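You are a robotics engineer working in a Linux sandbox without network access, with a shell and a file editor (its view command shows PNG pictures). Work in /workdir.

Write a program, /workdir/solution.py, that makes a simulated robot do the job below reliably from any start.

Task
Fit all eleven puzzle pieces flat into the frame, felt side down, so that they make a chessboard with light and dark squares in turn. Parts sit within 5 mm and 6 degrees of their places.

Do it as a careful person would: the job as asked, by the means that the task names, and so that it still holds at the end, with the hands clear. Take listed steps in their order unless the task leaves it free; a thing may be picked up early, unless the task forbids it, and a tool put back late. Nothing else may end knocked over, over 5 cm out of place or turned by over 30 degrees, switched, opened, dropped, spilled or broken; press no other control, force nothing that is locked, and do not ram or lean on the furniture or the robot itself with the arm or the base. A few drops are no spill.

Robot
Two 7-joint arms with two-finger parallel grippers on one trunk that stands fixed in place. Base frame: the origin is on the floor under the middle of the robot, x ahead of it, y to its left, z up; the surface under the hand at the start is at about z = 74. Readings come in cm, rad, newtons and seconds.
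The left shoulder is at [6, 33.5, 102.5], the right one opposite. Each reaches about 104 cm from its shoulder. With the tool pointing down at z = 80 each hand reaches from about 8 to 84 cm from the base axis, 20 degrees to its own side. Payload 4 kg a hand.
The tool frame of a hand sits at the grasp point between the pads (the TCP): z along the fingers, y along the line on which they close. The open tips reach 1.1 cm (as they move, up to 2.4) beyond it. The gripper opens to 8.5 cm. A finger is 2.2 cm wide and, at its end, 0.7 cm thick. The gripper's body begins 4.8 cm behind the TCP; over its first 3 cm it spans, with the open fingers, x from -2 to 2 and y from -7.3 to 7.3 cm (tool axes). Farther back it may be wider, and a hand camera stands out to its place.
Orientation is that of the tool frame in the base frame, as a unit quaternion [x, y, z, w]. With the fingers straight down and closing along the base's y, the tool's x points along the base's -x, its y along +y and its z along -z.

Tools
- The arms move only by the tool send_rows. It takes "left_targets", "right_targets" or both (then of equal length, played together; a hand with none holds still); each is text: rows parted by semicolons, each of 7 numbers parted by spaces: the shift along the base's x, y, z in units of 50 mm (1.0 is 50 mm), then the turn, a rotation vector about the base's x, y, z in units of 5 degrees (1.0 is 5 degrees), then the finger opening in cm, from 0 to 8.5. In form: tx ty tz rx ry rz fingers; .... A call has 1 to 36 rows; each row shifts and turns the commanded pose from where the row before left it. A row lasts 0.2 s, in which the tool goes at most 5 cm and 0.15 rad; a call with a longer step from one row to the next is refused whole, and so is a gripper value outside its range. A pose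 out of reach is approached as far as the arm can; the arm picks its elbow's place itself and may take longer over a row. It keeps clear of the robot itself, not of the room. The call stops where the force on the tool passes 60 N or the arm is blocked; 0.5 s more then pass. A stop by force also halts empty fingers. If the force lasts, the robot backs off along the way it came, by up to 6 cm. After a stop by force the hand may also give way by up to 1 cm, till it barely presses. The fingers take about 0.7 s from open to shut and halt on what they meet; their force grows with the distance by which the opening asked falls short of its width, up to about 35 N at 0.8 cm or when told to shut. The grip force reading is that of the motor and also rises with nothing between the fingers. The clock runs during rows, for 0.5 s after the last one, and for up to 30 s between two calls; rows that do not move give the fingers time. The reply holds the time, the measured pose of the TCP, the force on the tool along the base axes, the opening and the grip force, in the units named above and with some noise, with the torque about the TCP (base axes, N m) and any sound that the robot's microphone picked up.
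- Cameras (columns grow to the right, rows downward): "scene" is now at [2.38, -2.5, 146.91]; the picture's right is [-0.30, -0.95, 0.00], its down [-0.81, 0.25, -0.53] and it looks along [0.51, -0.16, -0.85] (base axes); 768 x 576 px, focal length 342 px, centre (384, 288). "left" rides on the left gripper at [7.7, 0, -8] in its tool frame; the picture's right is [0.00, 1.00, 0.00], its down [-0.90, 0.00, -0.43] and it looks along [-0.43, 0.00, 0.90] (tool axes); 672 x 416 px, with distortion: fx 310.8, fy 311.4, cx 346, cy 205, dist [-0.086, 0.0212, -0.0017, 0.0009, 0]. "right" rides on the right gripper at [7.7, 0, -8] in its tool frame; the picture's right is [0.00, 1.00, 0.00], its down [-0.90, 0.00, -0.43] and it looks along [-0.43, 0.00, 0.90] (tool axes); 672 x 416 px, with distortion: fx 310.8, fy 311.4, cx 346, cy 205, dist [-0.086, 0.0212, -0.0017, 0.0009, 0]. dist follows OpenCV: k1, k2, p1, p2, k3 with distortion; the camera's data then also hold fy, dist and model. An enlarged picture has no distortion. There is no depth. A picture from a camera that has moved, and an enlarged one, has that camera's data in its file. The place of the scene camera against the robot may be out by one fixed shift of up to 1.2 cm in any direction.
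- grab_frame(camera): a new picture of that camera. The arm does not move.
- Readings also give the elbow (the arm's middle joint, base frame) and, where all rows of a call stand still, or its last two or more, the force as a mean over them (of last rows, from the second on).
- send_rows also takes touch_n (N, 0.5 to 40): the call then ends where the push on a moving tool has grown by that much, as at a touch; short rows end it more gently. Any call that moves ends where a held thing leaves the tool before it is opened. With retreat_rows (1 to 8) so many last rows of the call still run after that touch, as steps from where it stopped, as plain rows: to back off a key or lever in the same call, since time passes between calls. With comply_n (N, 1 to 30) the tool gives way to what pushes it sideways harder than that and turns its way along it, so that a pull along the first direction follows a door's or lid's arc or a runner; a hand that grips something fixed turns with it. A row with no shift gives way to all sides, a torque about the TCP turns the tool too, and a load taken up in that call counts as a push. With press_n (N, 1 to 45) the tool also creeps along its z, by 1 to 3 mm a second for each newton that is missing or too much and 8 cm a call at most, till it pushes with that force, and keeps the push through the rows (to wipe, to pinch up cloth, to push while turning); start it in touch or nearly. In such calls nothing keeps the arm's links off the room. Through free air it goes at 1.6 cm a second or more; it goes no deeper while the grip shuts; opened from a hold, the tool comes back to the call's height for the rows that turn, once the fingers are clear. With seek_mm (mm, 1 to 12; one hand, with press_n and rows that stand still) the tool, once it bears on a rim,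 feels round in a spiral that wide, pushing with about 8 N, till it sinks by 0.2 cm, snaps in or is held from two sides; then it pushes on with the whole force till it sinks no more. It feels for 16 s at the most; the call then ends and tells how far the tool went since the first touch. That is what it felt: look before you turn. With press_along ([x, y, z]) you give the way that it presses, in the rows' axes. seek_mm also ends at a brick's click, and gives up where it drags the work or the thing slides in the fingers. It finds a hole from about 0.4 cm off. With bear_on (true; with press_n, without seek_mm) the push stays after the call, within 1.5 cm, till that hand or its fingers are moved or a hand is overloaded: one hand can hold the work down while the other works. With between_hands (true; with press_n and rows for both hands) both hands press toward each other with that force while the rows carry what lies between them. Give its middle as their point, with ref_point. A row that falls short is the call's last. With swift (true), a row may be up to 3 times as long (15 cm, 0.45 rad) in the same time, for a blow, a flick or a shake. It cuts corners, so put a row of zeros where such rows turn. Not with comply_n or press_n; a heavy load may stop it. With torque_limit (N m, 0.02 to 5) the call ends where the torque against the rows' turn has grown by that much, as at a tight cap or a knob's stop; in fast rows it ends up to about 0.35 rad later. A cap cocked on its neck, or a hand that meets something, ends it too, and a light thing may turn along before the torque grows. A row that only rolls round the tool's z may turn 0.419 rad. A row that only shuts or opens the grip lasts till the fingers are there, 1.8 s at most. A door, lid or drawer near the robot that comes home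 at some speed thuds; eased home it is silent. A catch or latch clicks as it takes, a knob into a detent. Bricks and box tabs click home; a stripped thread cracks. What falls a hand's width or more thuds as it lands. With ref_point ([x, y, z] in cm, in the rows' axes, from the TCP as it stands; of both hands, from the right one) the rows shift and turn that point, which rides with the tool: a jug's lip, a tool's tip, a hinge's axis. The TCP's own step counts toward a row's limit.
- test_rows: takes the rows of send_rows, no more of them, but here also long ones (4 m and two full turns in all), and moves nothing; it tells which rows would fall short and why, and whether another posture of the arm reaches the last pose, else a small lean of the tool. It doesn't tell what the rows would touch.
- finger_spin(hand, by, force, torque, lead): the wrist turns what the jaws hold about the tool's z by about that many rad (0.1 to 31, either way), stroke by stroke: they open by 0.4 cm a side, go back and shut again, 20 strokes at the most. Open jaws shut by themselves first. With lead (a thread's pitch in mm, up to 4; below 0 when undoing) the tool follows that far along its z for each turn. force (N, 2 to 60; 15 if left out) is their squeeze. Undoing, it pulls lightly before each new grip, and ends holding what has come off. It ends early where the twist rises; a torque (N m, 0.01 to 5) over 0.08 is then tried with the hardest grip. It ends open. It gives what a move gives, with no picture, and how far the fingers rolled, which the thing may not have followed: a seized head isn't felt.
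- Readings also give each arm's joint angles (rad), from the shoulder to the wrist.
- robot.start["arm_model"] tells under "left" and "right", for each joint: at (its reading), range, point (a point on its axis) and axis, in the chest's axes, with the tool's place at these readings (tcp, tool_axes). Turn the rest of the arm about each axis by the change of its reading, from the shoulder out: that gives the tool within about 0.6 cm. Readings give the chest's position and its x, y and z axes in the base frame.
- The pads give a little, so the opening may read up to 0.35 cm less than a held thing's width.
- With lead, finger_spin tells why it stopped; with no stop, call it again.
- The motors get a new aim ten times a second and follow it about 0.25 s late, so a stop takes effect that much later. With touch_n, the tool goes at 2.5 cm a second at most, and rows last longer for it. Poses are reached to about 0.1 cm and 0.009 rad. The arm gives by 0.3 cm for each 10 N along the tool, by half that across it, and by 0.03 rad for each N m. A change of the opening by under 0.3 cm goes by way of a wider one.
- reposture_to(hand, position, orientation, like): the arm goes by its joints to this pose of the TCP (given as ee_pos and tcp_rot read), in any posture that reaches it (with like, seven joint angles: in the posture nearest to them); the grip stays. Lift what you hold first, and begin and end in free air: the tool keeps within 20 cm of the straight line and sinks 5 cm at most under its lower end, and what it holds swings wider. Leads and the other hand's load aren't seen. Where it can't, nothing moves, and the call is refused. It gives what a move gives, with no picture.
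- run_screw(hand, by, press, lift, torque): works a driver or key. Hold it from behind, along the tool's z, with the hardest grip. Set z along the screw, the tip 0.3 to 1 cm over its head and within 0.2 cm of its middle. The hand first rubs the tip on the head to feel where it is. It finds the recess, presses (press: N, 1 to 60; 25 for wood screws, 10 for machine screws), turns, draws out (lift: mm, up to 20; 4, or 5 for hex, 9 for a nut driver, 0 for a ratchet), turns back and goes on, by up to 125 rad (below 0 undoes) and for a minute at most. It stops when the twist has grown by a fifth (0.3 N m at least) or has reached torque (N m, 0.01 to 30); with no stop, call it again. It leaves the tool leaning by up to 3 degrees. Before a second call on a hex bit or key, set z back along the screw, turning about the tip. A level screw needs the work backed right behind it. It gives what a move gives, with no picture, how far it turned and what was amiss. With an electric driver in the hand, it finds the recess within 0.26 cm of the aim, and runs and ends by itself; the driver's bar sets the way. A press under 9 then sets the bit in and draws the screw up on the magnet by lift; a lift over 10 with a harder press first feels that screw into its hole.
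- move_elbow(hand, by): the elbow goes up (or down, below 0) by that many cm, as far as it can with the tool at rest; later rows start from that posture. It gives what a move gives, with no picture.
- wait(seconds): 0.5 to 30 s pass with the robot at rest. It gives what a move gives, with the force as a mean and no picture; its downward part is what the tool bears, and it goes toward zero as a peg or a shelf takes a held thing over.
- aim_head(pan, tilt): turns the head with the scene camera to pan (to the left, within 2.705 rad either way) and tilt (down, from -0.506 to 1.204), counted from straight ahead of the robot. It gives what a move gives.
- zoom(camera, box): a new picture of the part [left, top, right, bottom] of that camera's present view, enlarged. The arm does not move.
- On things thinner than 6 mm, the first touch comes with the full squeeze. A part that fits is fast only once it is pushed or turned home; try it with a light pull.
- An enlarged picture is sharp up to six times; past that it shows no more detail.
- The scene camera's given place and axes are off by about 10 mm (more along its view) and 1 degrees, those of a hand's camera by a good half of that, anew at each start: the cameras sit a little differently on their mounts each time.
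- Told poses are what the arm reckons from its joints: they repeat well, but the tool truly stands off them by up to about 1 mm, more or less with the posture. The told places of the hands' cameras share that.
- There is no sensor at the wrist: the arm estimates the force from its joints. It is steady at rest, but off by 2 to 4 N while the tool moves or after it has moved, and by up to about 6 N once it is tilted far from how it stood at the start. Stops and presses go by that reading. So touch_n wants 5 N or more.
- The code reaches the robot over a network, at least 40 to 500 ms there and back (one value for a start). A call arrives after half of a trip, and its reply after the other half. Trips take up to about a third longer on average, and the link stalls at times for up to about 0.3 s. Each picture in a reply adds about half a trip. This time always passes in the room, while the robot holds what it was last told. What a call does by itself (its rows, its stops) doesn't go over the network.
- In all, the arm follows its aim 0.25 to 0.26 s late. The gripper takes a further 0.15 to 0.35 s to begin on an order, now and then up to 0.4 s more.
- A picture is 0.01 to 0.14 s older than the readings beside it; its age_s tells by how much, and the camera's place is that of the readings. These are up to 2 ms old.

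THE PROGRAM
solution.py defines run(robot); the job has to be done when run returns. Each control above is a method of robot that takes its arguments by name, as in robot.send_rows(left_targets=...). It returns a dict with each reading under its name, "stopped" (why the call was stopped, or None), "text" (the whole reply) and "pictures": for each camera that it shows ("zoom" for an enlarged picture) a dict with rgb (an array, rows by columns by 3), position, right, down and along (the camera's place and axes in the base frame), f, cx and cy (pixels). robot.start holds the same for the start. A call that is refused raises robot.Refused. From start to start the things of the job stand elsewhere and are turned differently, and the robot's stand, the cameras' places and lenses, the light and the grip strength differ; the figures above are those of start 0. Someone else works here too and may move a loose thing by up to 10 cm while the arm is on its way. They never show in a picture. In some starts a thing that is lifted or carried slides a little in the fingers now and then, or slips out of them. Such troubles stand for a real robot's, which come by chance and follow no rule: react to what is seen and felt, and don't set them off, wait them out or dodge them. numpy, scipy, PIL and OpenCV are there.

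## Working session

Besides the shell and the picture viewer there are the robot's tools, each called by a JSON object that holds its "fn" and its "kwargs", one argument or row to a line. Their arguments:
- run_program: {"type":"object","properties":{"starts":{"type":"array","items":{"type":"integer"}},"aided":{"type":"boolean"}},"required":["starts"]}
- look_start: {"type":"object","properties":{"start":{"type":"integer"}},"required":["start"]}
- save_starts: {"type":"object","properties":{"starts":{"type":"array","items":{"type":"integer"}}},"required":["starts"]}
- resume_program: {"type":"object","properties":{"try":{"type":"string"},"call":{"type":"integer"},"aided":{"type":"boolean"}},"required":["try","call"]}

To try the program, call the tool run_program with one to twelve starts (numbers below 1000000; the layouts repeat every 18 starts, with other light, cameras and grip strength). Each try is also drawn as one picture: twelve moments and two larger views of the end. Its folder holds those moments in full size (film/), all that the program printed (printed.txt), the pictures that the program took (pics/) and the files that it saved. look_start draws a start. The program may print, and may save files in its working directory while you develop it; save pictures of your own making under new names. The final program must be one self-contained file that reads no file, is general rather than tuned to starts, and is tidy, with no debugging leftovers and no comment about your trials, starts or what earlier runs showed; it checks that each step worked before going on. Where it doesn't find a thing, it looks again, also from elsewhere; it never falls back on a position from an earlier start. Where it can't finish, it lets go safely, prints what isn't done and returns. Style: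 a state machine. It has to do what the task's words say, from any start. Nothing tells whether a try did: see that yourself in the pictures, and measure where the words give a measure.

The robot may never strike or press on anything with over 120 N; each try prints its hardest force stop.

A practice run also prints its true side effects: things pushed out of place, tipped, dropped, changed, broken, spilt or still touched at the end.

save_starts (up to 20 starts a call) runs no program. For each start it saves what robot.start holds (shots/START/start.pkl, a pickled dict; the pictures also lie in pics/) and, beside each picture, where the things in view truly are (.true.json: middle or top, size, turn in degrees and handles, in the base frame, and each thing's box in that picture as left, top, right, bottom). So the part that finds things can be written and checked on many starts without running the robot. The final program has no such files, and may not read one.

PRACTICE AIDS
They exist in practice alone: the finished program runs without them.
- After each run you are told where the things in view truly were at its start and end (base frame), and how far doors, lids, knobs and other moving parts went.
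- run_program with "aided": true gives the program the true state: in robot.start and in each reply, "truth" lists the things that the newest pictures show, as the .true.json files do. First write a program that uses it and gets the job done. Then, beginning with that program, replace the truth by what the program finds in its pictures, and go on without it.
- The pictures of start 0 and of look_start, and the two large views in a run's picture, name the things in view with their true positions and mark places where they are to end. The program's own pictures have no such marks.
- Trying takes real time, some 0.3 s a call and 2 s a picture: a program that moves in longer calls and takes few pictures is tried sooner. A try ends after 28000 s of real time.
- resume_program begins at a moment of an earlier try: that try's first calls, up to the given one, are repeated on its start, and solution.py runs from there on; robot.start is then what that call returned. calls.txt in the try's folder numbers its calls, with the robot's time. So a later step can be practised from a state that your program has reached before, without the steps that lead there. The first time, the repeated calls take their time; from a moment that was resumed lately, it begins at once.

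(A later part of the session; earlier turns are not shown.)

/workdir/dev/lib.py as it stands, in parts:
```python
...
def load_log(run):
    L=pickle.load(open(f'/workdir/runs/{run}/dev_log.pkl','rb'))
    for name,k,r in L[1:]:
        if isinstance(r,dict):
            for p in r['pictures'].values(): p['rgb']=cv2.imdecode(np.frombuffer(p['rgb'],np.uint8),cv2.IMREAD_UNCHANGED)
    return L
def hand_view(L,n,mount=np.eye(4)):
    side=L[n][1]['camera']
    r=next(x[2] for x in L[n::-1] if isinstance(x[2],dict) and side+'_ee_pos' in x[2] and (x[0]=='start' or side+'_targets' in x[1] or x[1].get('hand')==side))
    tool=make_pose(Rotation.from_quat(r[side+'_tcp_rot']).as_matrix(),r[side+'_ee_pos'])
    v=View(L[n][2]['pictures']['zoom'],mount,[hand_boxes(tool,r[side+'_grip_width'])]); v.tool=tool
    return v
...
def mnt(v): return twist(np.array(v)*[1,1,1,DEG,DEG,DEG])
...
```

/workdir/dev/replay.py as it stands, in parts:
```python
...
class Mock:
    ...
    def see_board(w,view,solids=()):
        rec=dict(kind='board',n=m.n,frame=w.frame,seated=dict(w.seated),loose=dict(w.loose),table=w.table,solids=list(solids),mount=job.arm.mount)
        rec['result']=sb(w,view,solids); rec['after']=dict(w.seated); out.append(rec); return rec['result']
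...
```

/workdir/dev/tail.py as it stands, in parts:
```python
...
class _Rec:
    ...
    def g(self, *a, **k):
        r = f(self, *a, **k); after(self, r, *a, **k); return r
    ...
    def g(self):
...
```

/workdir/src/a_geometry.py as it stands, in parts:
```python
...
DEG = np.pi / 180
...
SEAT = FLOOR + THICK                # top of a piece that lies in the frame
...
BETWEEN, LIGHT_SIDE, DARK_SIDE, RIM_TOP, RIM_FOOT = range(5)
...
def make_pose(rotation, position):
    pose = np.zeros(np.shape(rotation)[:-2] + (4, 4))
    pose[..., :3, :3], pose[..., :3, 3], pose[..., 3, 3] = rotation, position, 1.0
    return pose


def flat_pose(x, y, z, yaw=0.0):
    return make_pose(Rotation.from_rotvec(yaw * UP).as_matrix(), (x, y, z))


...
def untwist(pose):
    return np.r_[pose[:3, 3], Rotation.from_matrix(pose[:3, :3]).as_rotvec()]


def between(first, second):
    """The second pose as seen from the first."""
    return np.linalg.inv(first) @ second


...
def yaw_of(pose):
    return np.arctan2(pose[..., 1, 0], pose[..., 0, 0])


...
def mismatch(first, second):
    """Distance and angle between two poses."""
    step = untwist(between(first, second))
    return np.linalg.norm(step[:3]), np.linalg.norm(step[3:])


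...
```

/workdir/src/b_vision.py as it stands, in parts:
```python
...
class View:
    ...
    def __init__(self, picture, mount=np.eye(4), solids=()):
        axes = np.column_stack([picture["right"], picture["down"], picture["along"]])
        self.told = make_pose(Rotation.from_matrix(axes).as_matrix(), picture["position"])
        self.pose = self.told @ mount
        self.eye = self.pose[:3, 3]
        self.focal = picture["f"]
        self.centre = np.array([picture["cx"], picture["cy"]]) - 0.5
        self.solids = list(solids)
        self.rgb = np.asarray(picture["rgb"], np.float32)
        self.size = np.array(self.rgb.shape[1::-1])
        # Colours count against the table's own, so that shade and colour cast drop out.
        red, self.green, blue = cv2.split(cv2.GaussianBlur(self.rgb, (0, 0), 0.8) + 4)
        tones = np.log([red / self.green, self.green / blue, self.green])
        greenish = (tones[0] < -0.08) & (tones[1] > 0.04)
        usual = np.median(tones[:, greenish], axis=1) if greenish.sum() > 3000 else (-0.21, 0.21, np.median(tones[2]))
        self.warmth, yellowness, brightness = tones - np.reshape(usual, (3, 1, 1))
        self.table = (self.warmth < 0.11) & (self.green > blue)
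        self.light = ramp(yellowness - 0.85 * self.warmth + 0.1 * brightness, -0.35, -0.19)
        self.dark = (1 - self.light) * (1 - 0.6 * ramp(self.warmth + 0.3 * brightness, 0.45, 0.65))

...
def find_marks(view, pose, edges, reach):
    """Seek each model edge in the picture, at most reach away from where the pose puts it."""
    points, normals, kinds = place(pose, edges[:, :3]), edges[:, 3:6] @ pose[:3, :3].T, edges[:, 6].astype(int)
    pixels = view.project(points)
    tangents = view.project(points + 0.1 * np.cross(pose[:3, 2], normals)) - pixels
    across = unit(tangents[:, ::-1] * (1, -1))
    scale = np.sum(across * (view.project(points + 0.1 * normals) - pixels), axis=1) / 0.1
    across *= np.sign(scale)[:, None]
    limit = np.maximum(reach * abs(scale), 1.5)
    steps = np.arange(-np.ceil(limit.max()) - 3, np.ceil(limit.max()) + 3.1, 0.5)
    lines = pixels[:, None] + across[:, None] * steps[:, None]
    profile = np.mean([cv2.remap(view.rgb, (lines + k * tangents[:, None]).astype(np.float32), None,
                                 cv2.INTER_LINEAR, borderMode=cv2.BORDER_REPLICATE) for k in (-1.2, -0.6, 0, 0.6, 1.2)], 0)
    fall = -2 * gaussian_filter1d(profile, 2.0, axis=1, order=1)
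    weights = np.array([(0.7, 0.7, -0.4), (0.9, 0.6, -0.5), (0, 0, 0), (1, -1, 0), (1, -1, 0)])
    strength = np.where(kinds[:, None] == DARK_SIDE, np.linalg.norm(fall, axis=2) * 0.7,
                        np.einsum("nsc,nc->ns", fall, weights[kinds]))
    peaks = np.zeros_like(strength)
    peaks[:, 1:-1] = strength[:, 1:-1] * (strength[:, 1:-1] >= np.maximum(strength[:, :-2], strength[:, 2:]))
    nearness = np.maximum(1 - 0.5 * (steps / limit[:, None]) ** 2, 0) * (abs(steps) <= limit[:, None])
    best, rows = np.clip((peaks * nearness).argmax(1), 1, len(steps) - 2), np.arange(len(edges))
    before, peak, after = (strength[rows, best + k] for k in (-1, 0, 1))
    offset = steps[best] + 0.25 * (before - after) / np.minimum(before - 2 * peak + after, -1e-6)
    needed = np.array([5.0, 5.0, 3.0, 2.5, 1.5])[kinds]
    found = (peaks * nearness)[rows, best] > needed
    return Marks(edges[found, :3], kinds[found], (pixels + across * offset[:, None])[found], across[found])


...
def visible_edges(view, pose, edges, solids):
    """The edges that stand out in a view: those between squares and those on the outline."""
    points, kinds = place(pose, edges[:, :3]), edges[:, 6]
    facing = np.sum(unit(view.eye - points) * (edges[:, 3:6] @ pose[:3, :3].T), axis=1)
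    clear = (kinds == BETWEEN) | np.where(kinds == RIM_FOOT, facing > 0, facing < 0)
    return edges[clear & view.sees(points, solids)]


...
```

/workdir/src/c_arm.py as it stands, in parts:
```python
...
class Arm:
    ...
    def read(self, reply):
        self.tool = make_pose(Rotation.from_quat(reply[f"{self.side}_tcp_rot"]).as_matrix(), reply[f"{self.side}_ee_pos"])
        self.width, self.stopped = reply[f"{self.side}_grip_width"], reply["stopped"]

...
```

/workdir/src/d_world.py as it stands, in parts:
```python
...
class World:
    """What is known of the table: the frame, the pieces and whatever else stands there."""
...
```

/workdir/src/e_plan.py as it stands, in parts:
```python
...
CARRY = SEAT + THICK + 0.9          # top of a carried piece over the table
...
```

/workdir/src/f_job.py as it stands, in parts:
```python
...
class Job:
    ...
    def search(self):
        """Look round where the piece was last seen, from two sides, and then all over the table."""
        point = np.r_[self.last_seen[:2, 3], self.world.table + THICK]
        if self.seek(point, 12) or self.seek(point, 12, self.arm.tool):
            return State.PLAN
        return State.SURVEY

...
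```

View /workdir/tmp/a.png

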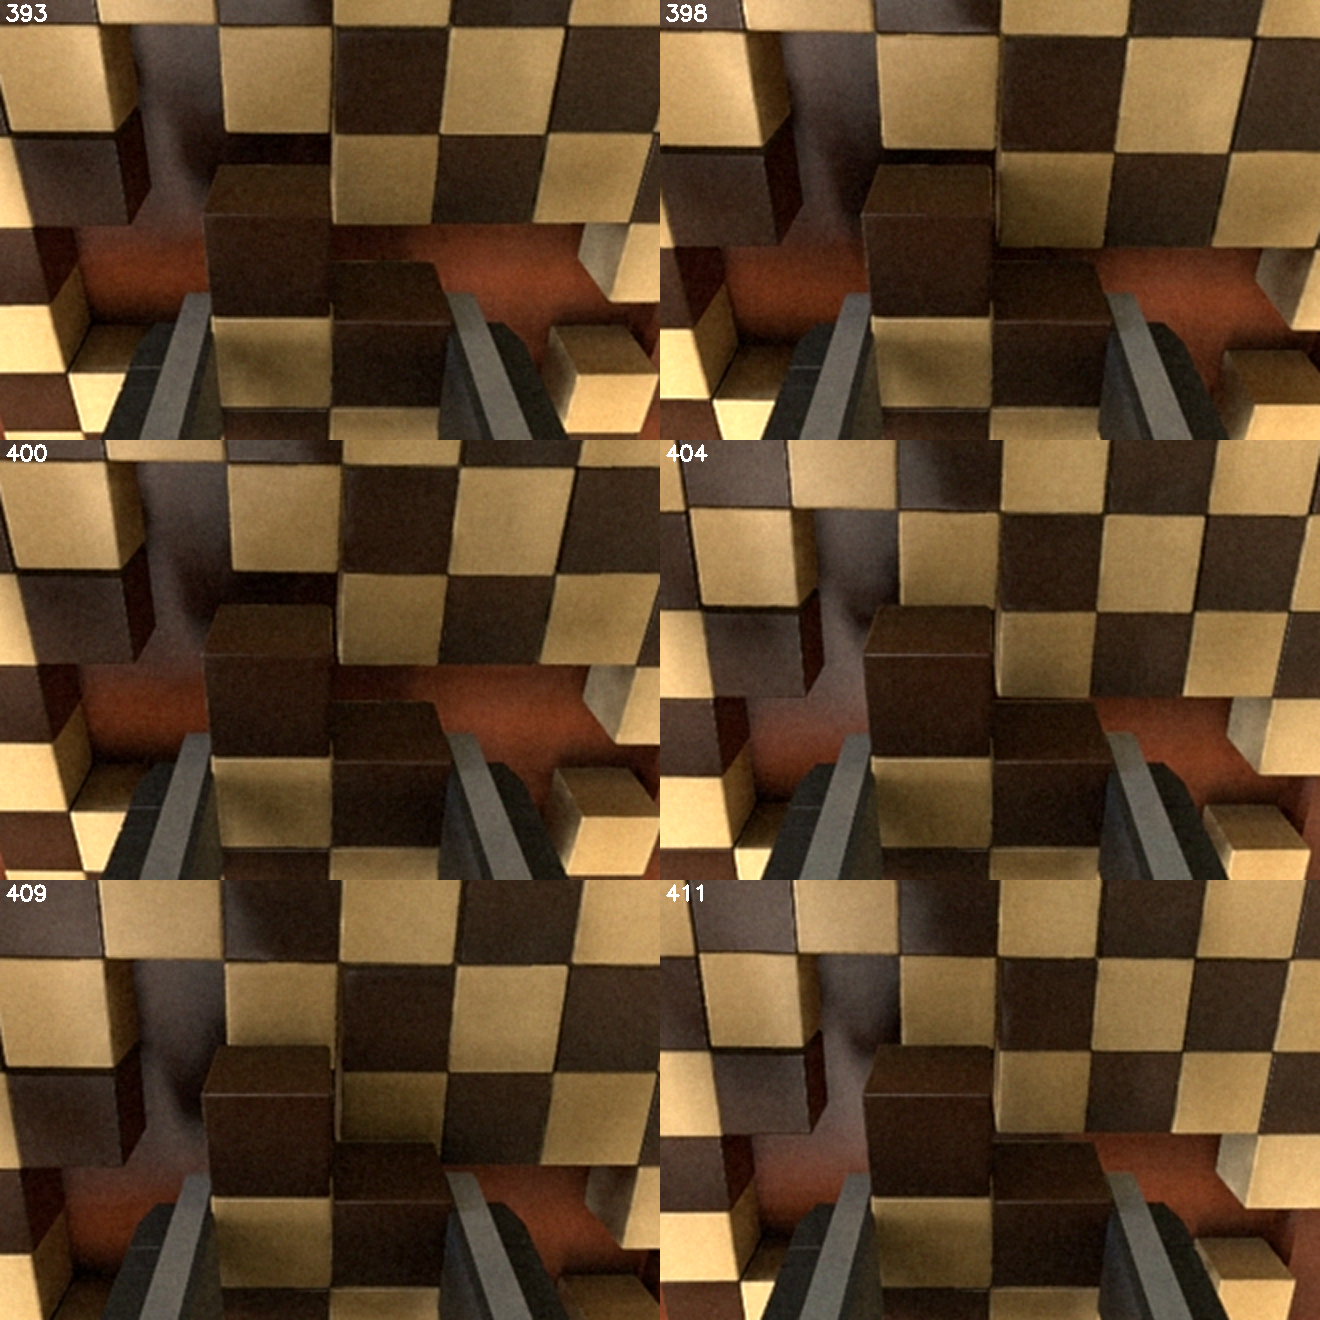

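```bash
cd /workdir && for s in 0 6 9 2; do echo == $s; awk '/^PLAN->APP/{pc=$7" "$8" "$9" "$10" "$11" "$12} /best alone/{g=$NF} /^INSERT->/{split($1,a,">"); printf "%s gap %s %s\n", pc, g, a[2]} /SLIPPED->/{print "   slip"}' runs/007_start$s/dev_log.txt | awk '{printf "%s | ", $0; if (NR%2==0) print ""}'; echo; done; grep -h -B3 -A2 "left the tool" runs/00[67]*/dev_log.txt | cut -c1-150 | grep -v settle
```

```text
== 0
0 left w3.9 lean0 depth0.78 drop0.00 gap 0.215 RELEASE | 8 right w3.9 lean0 depth0.78 drop0.00 gap 0.220 RELEASE | 
10 right w3.9 lean0 depth0.78 drop0.00 gap 0.215 RELEASE | 7 right w5.9 lean0 depth0.78 drop0.00 gap 0.105 RELEASE | 
4 right w3.9 lean-18 depth1.35 drop0.00 gap 0.214 RELEASE | 3 left w1.9 lean0 depth0.78 drop0.00 gap 0.043 RELEASE | 
6 left w3.9 lean0 depth1.35 drop0.00 gap -0.013 RELEASE | 1 right w3.9 lean0 depth1.35 drop0.00 gap 0.007 RELEASE | 
9 left w5.9 lean31 depth0.78 drop0.05 gap -0.027 RELEASE | 2 right w3.9 lean18 depth0.78 drop0.39 gap 0.028 RELEASE | 
5 right w3.9 lean0 depth0.78 drop0.90 gap 0.068 RELEASE | 
== 6
0 right w3.9 lean10 depth0.78 drop0.00 gap 0.215 RELEASE | 1 right w5.9 lean10 depth0.78 drop0.00 gap 0.035 RELEASE | 
   slip | 3 right w1.9 lean31 depth0.78 drop0.00 gap 0.215 RELEASE | 
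2 right w3.9 lean10 depth0.78 drop0.00 gap 0.049 RELEASE | 7 left w3.9 lean31 depth0.78 drop0.00 gap 0.211 RELEASE | 
4 right w3.9 lean31 depth0.78 drop0.90 gap 0.088 RELEASE | 10 left w3.9 lean25 depth0.78 drop0.00 gap 0.047 RELEASE | 
8 left w3.9 lean18 depth0.78 drop0.00 gap 0.220 RELEASE |    slip | 
9 left w5.9 lean25 depth0.78 drop0.20 gap 0.113 RELEASE | 6 right w5.9 lean31 depth0.78 drop0.05 gap 0.012 RELEASE | 
5 right w5.9 lean25 depth0.78 drop0.90 gap 0.048 RELEASE | 
== 9
0 left w3.9 lean25 depth0.78 drop0.00 gap 0.215 RELEASE | 10 left w3.9 lean10 depth0.78 drop0.00 gap 0.215 RELEASE | 
7 left w5.9 lean25 depth0.78 drop0.00 gap 0.082 RELEASE | 4 left w3.9 lean0 depth1.35 drop0.00 gap 0.216 RELEASE | 
3 left w1.9 lean0 depth0.78 drop0.00 gap 0.101 RELEASE | 2 left w3.9 lean0 depth0.78 drop0.00 gap 0.078 RELEASE | 
5 left w3.9 lean10 depth0.78 drop0.00 gap 0.211 RELEASE | 1 right w3.9 lean31 depth0.78 drop0.90 gap 0.034 RELEASE | 
9 left w3.9 lean18 depth1.35 drop0.00 gap 0.125 RELEASE | 8 left w5.9 lean25 depth0.78 drop0.00 gap 0.062 RELEASE | 
6 left w5.9 lean18 depth0.78 drop0.90 gap 0.036 RELEASE | 
== 2
0 right w3.9 lean31 depth0.78 drop0.00 gap 0.215 RELEASE | 1 right w5.9 lean25 depth0.78 drop0.00 gap 0.057 RELEASE | 
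10 right w3.9 lean0 depth0.78 drop0.00 gap 0.215 RELEASE | 7 right w5.9 lean-18 depth0.78 drop0.00 gap 0.103 RELEASE | 
9 right w5.9 lean18 depth0.78 drop0.00 gap 0.213 RELEASE |    slip | 
3 left w3.9 lean0 depth0.78 drop0.00 gap -0.201 ALIGN | 3 left w3.9 lean0 depth0.78 drop0.00 gap -0.200 ALIGN | 
3 left w3.9 lean0 depth0.78 drop0.00 gap -0.197 ALIGN | 3 left w3.9 lean0 depth0.78 drop0.00 gap -0.166 ALIGN | 
3 left w3.9 lean0 depth0.78 drop0.00 gap -0.149 ALIGN | 3 left w3.9 lean0 depth0.78 drop0.00 gap -0.094 RELEASE | 
2 right w3.9 lean25 depth0.78 drop0.00 gap 0.016 RELEASE |    slip | 
8 right w5.9 lean18 depth0.78 drop0.00 gap 0.000 RELEASE | 5 left w3.9 lean0 depth1.35 drop0.00 gap 0.053 ALIGN | 
5 left w3.9 lean0 depth1.35 drop0.00 gap 0.050 ALIGN | 5 left w3.9 lean0 depth1.35 drop0.00 gap 0.073 ALIGN | 
5 left w3.9 lean0 depth1.35 drop0.00 gap 0.079 ALIGN | 5 left w3.9 lean0 depth1.35 drop0.00 gap 0.080 ALIGN | 
5 left w3.9 lean0 depth1.35 drop0.00 gap 0.085 RELEASE | 4 right w3.9 lean0 depth0.78 drop0.90 gap 0.017 RELEASE | 
6 left w5.9 lean18 depth0.78 drop0.90 gap -0.056 RELEASE | 
APPROACH->GRASP calls 226-231 t346 r441 (43.52 0.33 75.75 y-88.2 s0.0)  q [ 0.65  0.72 -0.08  1.61  0.08  0.81 -0.8 ] model [51.82  0.82  0.75]
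GRASP->CARRY calls 232-238 t357 r451 width 3.92
   # 240 send_rows z80.79 F [0.5, 0.8, 0.8] g 2.6 stopped in row 9 (left hand): the held thing left the tool; the commanded pose is now the measured o
CARRY->SLIPPED calls 239-240 t359 r453  q [ 0.41  0.87 -0.31  1.36  0.29  0.96  0.06] model [57.65  0.94 -0.26]
SLIPPED->SEARCH calls 241-241 t361 r455 
--
APPROACH->GRASP calls 340-343 t500 r615 (43.07 19.97 75.75 y-70.4 s0.0)  q [ 0.96  0.94  0.23  1.2  -0.58  0.95  1.4 ] model [61.46  0.9   1.26]
GRASP->SLIPPED calls 344-350 t511 r625 width 4.63
   # 351 send_rows z80.61 F [-1.7, -0.2, 0.3] g 4.63 stopped in row 1 (right hand): the held thing left the tool; the commanded pose is now the measur
SLIPPED->SEARCH calls 351-351 t512 r625 
   file 8 [+37.42 -16.05 +113.2d z-0.80 s0.0] False
--
   both 155 [-0.39 +0.26 -2.8d z+0.49 s12.2] inhand [-0.26  0.15 -1.71 -0.57 11.96 -3.26] board (77.79 -5.60 74.01 y-10.7 s0.0)
   best alone [-0.12  0.12  0.02] gap 0.215
   # 156 send_rows z80.66 F [-0.7, -1.9, -2.0] g 0.5 stopped in row 1 (right hand): the held thing left the tool; the commanded pose is now the measur
ALIGN->SLIPPED calls 151-156 t242 r292 
--
APPROACH->GRASP calls 320-325 t486 r553 (55.21 18.01 75.83 y4.0 s0.0)  q [ 1.07  0.95  0.16  1.26  0.5   0.65 -1.28] model [60.2   0.72 -1.39]
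GRASP->CARRY calls 326-332 t497 r561 width 5.90
   # 334 send_rows z80.66 F [-0.1, -2.4, -1.9] g 4.64 stopped in row 12 (right hand): the held thing left the tool; the commanded pose is now the meas
CARRY->SLIPPED calls 333-334 t500 r564  q [ 0.68  1.07  0.14  1.01  0.41  0.71 -1.05] model [64.86  0.76 -1.14]
SLIPPED->SEARCH calls 335-335 t502 r565 
```

```bash
cd /workdir && for s in 0 6 9 2; do echo == $s; awk '/^PLAN->APP/{pc=$8" "$9" "$10" "$11" "$12; f=1} /   both/{if(f){match($0,/inhand \[[^\]]*\]/); print pc, substr($0,RSTART,RLENGTH); f=0}}' runs/007_start$s/dev_log.txt; done; grep -B8 -A6 "both 155" runs/007_start6/dev_log.txt | cut -c1-170
```

```text
== 0
left w3.9 lean0 depth0.78 drop0.00 inhand [ 0.03  0.29  0.   -0.22  0.16  0.77]
right w3.9 lean0 depth0.78 drop0.00 inhand [ 0.09  0.06 -0.   -0.42  0.24  0.24]
right w3.9 lean0 depth0.78 drop0.00 inhand [ 0.04 -0.07  0.03  0.07  0.1   0.5 ]
right w5.9 lean0 depth0.78 drop0.00 inhand [ 0.04 -0.1   0.01 -0.3   0.04  0.11]
right w3.9 lean-18 depth1.35 drop0.00 inhand [ 0.08  0.08 -0.02 -0.13  0.2  -0.07]
left w1.9 lean0 depth0.78 drop0.00 inhand [-0.    0.17  0.02 -0.45 -0.01  0.41]
left w3.9 lean0 depth1.35 drop0.00 inhand [-0.12  0.05  0.04 -0.15  0.29  0.8 ]
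right w3.9 lean0 depth1.35 drop0.00 inhand [-0.08 -0.05  0.07  3.   14.6  -1.82]
left w5.9 lean31 depth0.78 drop0.05 inhand [ 0.11  0.07  0.   -0.14  0.23 -0.04]
right w3.9 lean18 depth0.78 drop0.39 inhand [ 0.09  0.02  0.02 -0.13  0.2  -0.52]
right w3.9 lean0 depth0.78 drop0.90 inhand [ 0.04  0.05 -0.01 -0.02  0.05 -0.16]
== 6
right w3.9 lean10 depth0.78 drop0.00 inhand [-0.    0.1  -0.38 -1.42  0.69  0.1 ]
right w5.9 lean10 depth0.78 drop0.00 inhand [-0.02  0.04 -0.37 -0.07  2.12  0.48]
right w1.9 lean31 depth0.78 drop0.00 inhand [ 0.01  0.02 -0.   -0.11  0.   -0.45]
right w1.9 lean31 depth0.78 drop0.00 inhand [ 0.07  0.02 -0.06  0.19  0.05  0.11]
right w3.9 lean10 depth0.78 drop0.00 inhand [-0.01  0.01 -0.05  0.04 -0.22 -0.15]
left w3.9 lean31 depth0.78 drop0.00 inhand [ 0.13 -0.07  0.01  0.08 -0.13 -0.53]
right w3.9 lean31 depth0.78 drop0.90 inhand [ 0.03 -0.01 -0.01  0.09 -0.07 -0.3 ]
left w3.9 lean25 depth0.78 drop0.00 inhand [ 0.03 -0.03 -0.02  0.1   0.3   0.78]
left w3.9 lean18 depth0.78 drop0.00 inhand [-0.01 -0.09  0.04  0.15  0.33 -0.21]
left w5.9 lean25 depth0.78 drop0.20 inhand [ 0.03 -0.01  0.04 -0.16  0.02 -0.15]
right w5.9 lean31 depth0.78 drop0.05 inhand [-0.01  0.01 -0.49  1.46 -0.68 -0.1 ]
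right w5.9 lean25 depth0.78 drop0.90 inhand [-0.09 -0.   -0.37  1.57 -3.04  0.02]
== 9
left w3.9 lean25 depth0.78 drop0.00 inhand [-0.15  0.13 -0.   -0.14 -0.22  1.11]
left w3.9 lean10 depth0.78 drop0.00 inhand [ 0.    0.08  0.01 -0.14 -0.11 -0.14]
left w5.9 lean25 depth0.78 drop0.00 inhand [-0.04  0.04  0.03 -0.3  -0.01  0.21]
left w3.9 lean0 depth1.35 drop0.00 inhand [-0.04 -0.03  0.01 -0.03 -0.27  0.35]
left w1.9 lean0 depth0.78 drop0.00 inhand [-0.05  0.01  0.04  0.51 -0.07 -0.28]
left w3.9 lean0 depth0.78 drop0.00 inhand [-0.17  0.13  0.01 -0.02 -0.34 -0.22]
left w3.9 lean10 depth0.78 drop0.00 inhand [-0.03  0.09 -0.01  0.28 -0.04 -0.58]
right w3.9 lean31 depth0.78 drop0.90 inhand [0.   0.1  0.18 1.34 0.7  0.29]
left w3.9 lean18 depth1.35 drop0.00 inhand [-0.13  0.1   0.01 -0.04 -0.25 -0.73]
left w5.9 lean25 depth0.78 drop0.00 inhand [-0.05  0.11  0.02  0.09 -0.27 -0.08]
left w5.9 lean18 depth0.78 drop0.90 inhand [ 0.    0.07 -0.01 -0.24 -0.05  0.1 ]
== 2
right w3.9 lean31 depth0.78 drop0.00 inhand [ 0.03 -0.06 -0.03 -0.25 -0.09  0.14]
right w5.9 lean-18 depth0.78 drop0.22 inhand [ 0.  0. -0.  0.  0.  0.]
right w5.9 lean25 depth0.78 drop0.00 inhand [-0.05  0.03  0.04 -0.13  0.01  0.05]
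right w3.9 lean0 depth0.78 drop0.00 inhand [ 0.06  0.02 -0.02  0.01 -0.16  0.25]
right w5.9 lean-18 depth0.78 drop0.00 inhand [ 0.01  0.13  0.03  0.01  0.08 -0.13]
right w5.9 lean18 depth0.78 drop0.00 inhand [ 0.07  0.03 -0.04  0.03 -0.19 -0.26]
left w3.9 lean0 depth0.78 drop0.00 inhand [-0.12  0.01 -0.    0.01 -0.09  0.49]
right w3.9 lean25 depth0.78 drop0.00 inhand [0.08 0.02 0.01 0.02 0.21 0.21]
right w5.9 lean18 depth0.78 drop0.00 inhand [ 0.06  0.03 -0.05 -0.25  0.42  0.06]
left w3.9 lean0 depth1.35 drop0.00 inhand [-0.13  0.11  0.01 -0.05 -0.24 -0.2 ]
right w3.9 lean0 depth0.78 drop0.90 inhand [ 0.09  0.11 -0.01 -0.11  0.24 -0.29]
left w5.9 lean18 depth0.78 drop0.90 inhand [-0.24  0.1  -0.54 -1.02 -2.75  0.03]
PLAN->APPROACH calls 136-135 t212 r258 piece 3 right w1.9 lean31 depth0.78 drop0.00 spot False at (72.63 21.41 75.83 y40.2 s0.0)
APPROACH->GRASP calls 136-141 t221 r268 (72.66 21.41 75.83 y40.2 s0.0)  q [ 0.58  1.21 -0.41  0.71  0.52  0.75 -0.23] model [69.21  0.73 -0.02]
   settle err [0.04 0.02 0.  ] 0.24d
GRASP->CARRY calls 142-148 t233 r279 width 1.91
CARRY->ALIGN calls 149-150 t237 r284  q [ 0.41  1.1  -0.01  0.94  0.5   0.72 -0.92] model [65.95  0.72 -0.92]
   both 151 [-0.06 -0.07 -0.7d z+2.65 s0.7] inhand [ 0.01  0.02 -0.   -0.11  0.   -0.45] board (77.79 -5.60 73.99 y-10.8 s0.1)
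   best alone [-0.12  0.12  0.02] gap 0.215
   settle err [ 0.01 -0.    0.07] 0.25d
   both 155 [-0.39 +0.26 -2.8d z+0.49 s12.2] inhand [-0.26  0.15 -1.71 -0.57 11.96 -3.26] board (77.79 -5.60 74.01 y-10.7 s0.0)
   best alone [-0.12  0.12  0.02] gap 0.215
   # 156 send_rows z80.66 F [-0.7, -1.9, -2.0] g 0.5 stopped in row 1 (right hand): the held thing left the tool; the commanded pose is now the measured one []
   settle err [ 0.53  0.16 -1.3 ] 12.46d
ALIGN->SLIPPED calls 151-156 t242 r292 
SLIPPED->SEARCH calls 157-157 t244 r294 
   file 3 [-1.36 +0.44 -8.6d z+0.22 s9.6] False
```

```bash
cd /workdir && cat > dev/cases.py <<'E'
"""Cases for the held-piece and board fits, from the text logs of runs."""
import re
def mounts(run):
    t=open(f'/workdir/runs/{run}/dev_log.txt').read()
    l=[x for x in t.split('\n') if x.startswith('CALIBRATE->FIND_FRAME')][0]
    a=re.findall(r'\[([^\]]*)\]',l)
    f=[x for x in t.split('\n') if x.startswith('SURVEY->PLAN')][0]
    m=re.search(r'frame \((\S+) (\S+) (\S+) y(\S+) ',f)
    return {'left':mnt([float(x) for x in a[0].split()]),'right':mnt([float(x) for x in a[1].split()])}, flat_pose(*[float(m.group(i)) for i in (1,2,3)],float(m.group(4))*DEG)
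def tool_at(L,n,side):
    r=next(x[2] for x in L[n::-1] if isinstance(x[2],dict) and side+'_ee_pos' in x[2])
    return make_pose(Rotation.from_quat(r[side+'_tcp_rot']).as_matrix(),r[side+'_ee_pos'])
def cases(run,L,P):
    out=[]; seated={}
    for line in open(f'/workdir/runs/{run}/dev_log.txt'):
        m=re.match(r'PLAN->APPROACH.* piece (\d+) (\w+) w(\S+) lean(\S+) depth(\S+)',line)
        if m: idx,side,w,lean,depth=int(m[1]),m[2],float(m[3]),float(m[4]),float(m[5])
        m=re.match(r'APPROACH->GRASP.* \((\S+) (\S+) (\S+) y(\S+) s',line)
        if m: pose=flat_pose(float(m[1]),float(m[2]),float(m[3]),float(m[4])*DEG)
        m=re.match(r'GRASP->CARRY calls (\d+)-(\d+)',line)
        if m:
            t=between(pose,tool_at(L,int(m[2])-1,side))
            grip=min(P.shapes[idx].grips,key=lambda g:sum(mismatch(g.tool,t)*np.array([1,10]))); first=True
        m=re.match(r'   both (\d+) .*inhand \[([^\]]*)\]',line)
        if m: out.append(dict(kind='both',n=int(m[1]),index=idx,side=side,grip=grip,first=first,old=np.array(m[2].split(),float),seated=dict(seated))); first=False
        m=re.match(r'VERIFY->\w+ calls (\d+)',line)
        if m:
            out.append(dict(kind='verify',n=int(m[1]),index=idx,side=side,seated=dict(seated)))
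            for i,x,y,a in re.findall(r'(\d+):([+-]\S+?),([+-]\S+?),([+-][\d.]+)',line):
                s=P.slots[int(i)]; seated[int(i)]=flat_pose(s[0,3]+float(x),s[1,3]+float(y),SEAT,yaw_of(s)+float(a)*DEG)
    return out
E
python - <<'E'
import re
p='/workdir/src/b_vision.py'; s=open(p).read()
s=s.replace("""    profile = np.mean([cv2.remap(view.rgb, (lines + k * tangents[:, None]).astype(np.float32), None,
                                 cv2.INTER_LINEAR, borderMode=cv2.BORDER_REPLICATE) for k in (-1.2, -0.6, 0, 0.6, 1.2)], 0)
    fall = -2 * gaussian_filter1d(profile, 2.0, axis=1, order=1)
""","""    profile = np.mean([cv2.remap(view.layers, (lines + k * tangents[:, None]).astype(np.float32), None, cv2.INTER_LINEAR,
                                 borderMode=cv2.BORDER_REPLICATE) for k in (-1.2, -0.6, 0, 0.6, 1.2)], axis=0)
    fall = -2 * gaussian_filter1d(profile[..., :3], 2.0, axis=1, order=1)
""")
s=s.replace("""    nearness = np.maximum(1 - 0.5""","""    peaks[:, :-6] *= (kinds[:, None] < RIM_TOP) | (profile[:, 6:, 3] < 0.2)        # the table begins right at the rim
    nearness = np.maximum(1 - 0.5""")
s=s.replace("""        self.table = (self.warmth < 0.11)""","""        self.layers = np.dstack([self.rgb, self.warmth]).astype(np.float32)
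        self.table = (self.warmth < 0.11)""")
s=s.replace("np.where(kinds == RIM_FOOT, facing > 0, facing < 0)","np.where(kinds == RIM_FOOT, facing > 0.15, facing < 0)")
open(p,'w').write(s)
E
cat > dev/t_board.py <<'E'
exec(open('/workdir/dev/lib.py').read()); exec(open('/workdir/dev/cases.py').read())
W=World(); P=W.puzzle
for run in sys.argv[1:]:
    L=load_log(run); M,fr=mounts(run); W.table=fr[2,3]; rows=[]
    for c in cases(run,L,P):
        v=hand_view(L,c['n'],M[c['side']]); W.frame=fr; W.seated=dict(c['seated'])
        if c['kind']=='both': sol=[(v.tool@np.linalg.inv(c['grip'].tool),P.shapes[c['index']].boxes)]
        else: sol=[(fr@P.slots[c['index']],P.shapes[c['index']].boxes)]
        b=W.see_board(v,sol)
        if b is None: print(c['n'],'NONE'); continue
        d=untwist(between(fr,b))*[1,1,1,57.3,57.3,57.3]; rows.append(d)
        if abs(d[:3]).max()>0.15 or abs(d[3:]).max()>0.55: print(c['n'],c['side'],d)
    rows=np.array(rows); print(run,len(rows),'mean',rows.mean(0),'sd',rows.std(0)); del L
E
python dev/t_board.py 007_start2 007_start0 007_start6 007_start9
```

```text
179 right [-0.092 -0.008  0.021  0.708 -0.182  0.02 ]
183 right [-0.061 -0.031 -0.003  0.673 -0.195 -0.002]
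187 right [-0.069 -0.031  0.007  0.646 -0.194  0.003]
192 right [-0.091 -0.052  0.012  0.611 -0.135 -0.012]
197 right [-0.067  0.009  0.001  0.683 -0.255  0.046]
225 right [-0.052 -0.222 -0.011  1.404  0.507 -0.342]
302 left [-0.13   0.203  0.05  -0.772  0.271  0.052]
329 right [ 0.04   0.022  0.211 -1.414 -0.53   0.616]
339 right [-0.034  0.011  0.143 -0.494 -0.795  0.187]
492 left [-0.096  0.067 -0.022 -0.63  -0.119  0.434]
496 left [-0.168  0.068  0.019 -0.407  0.021  0.438]
505 left [-0.158  0.071  0.045 -0.415 -0.034  0.444]
007_start2 67 mean [-0.074 -0.01   0.003 -0.048  0.056  0.192] sd [0.05  0.062 0.046 0.371 0.307 0.193]
79 left [-0.107  0.169 -0.112 -0.362  0.07   0.193]
84 left [-0.091  0.179 -0.087 -0.16   0.364  0.113]
105 right [ 0.056  0.079 -0.031 -0.209  0.708 -0.102]
114 right [ 0.047 -0.041 -0.07  -0.076  0.562 -0.172]
142 right [-0.084 -0.1   -0.141  0.281 -0.03   0.746]
147 right [-0.018 -0.018 -0.101  0.57  -0.117 -0.06 ]
237 left [-0.152  0.096  0.074 -0.471 -0.135  0.195]
255 left [-0.097  0.15  -0.021  0.318  0.445  0.179]
265 left [-0.108  0.168 -0.023  0.322  0.484  0.187]
315 left [-0.026  0.093 -0.008 -0.001  0.569  0.295]
319 left [-0.005  0.108 -0.025 -0.     0.61   0.285]
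324 left [-0.     0.083  0.018  0.171  0.837  0.303]
328 left [-0.036  0.109  0.025  0.074  0.675  0.289]
007_start0 41 mean [-0.034  0.033 -0.037  0.025  0.237  0.081] sd [0.05  0.079 0.051 0.259 0.289 0.209]
007_start6 41 mean [ 0.01  -0.023 -0.001 -0.022  0.048  0.129] sd [0.02  0.014 0.051 0.116 0.137 0.094]
101 left [-0.227  0.099 -0.031 -0.048 -0.304 -0.414]
105 left [-0.216  0.09  -0.032 -0.056 -0.333 -0.421]
110 left [-0.253  0.086 -0.016 -0.071 -0.453 -0.429]
115 left [-0.204  0.068 -0.036 -0.045 -0.279 -0.417]
129 left [-0.198  0.074 -0.043  0.051 -0.482 -0.517]
133 left [-0.201  0.068 -0.045  0.031 -0.451 -0.562]
138 left [-0.212  0.074 -0.042 -0.045 -0.459 -0.465]
143 left [-0.189  0.064 -0.045  0.038 -0.507 -0.532]
157 left [-0.221  0.032  0.015 -0.391  0.043 -0.387]
161 left [-0.203  0.064 -0.003 -0.326  0.007 -0.445]
166 left [-0.217  0.101  0.001 -0.404  0.017 -0.483]
171 left [-0.203  0.04  -0.001 -0.389 -0.064 -0.433]
185 left [-0.213  0.036 -0.04  -0.542  0.049 -0.468]
190 left [-0.212  0.049 -0.022 -0.44   0.187 -0.399]
195 left [-0.204  0.03  -0.042 -0.533  0.068 -0.491]
209 left [-0.229  0.203  0.006  0.494 -0.114 -0.396]
213 left [-0.239  0.165 -0.01   0.5   -0.084 -0.433]
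218 left [-0.234  0.154  0.013  0.551 -0.203 -0.473]
223 left [-0.225  0.187  0.033  0.582 -0.356 -0.474]
237 left [-0.169  0.103 -0.027 -0.453 -0.493 -0.467]
241 left [-0.177  0.095 -0.026 -0.204 -0.277 -0.561]
246 left [-0.279  0.086 -0.008 -0.385 -0.54  -0.539]
265 left [-0.206  0.085 -0.024 -0.256 -0.594 -0.453]
269 left [-0.177  0.077 -0.036 -0.232 -0.61  -0.44 ]
274 left [-0.23   0.088 -0.014 -0.213 -0.517 -0.445]
279 left [-0.176  0.06  -0.028 -0.206 -0.584 -0.448]
322 left [-0.197  0.087  0.017 -0.028 -0.474 -0.431]
327 left [-0.219  0.078  0.007 -0.041 -0.529 -0.47 ]
332 left [-0.155  0.081  0.035  0.067 -0.532 -0.443]
346 left [-0.188  0.09   0.029  0.102 -0.294 -0.446]
351 left [-0.231  0.06   0.035 -0.004 -0.196 -0.766]
388 left [-0.223  0.05   0.002  0.126 -0.481 -0.439]
397 left [-0.179  0.081  0.007  0.083 -0.567 -0.429]
401 left [-0.192  0.08   0.037 -0.022 -0.513 -0.399]
007_start9 40 mean [-0.196  0.086 -0.011 -0.104 -0.292 -0.422] sd [0.039 0.037 0.027 0.297 0.25  0.155]
```

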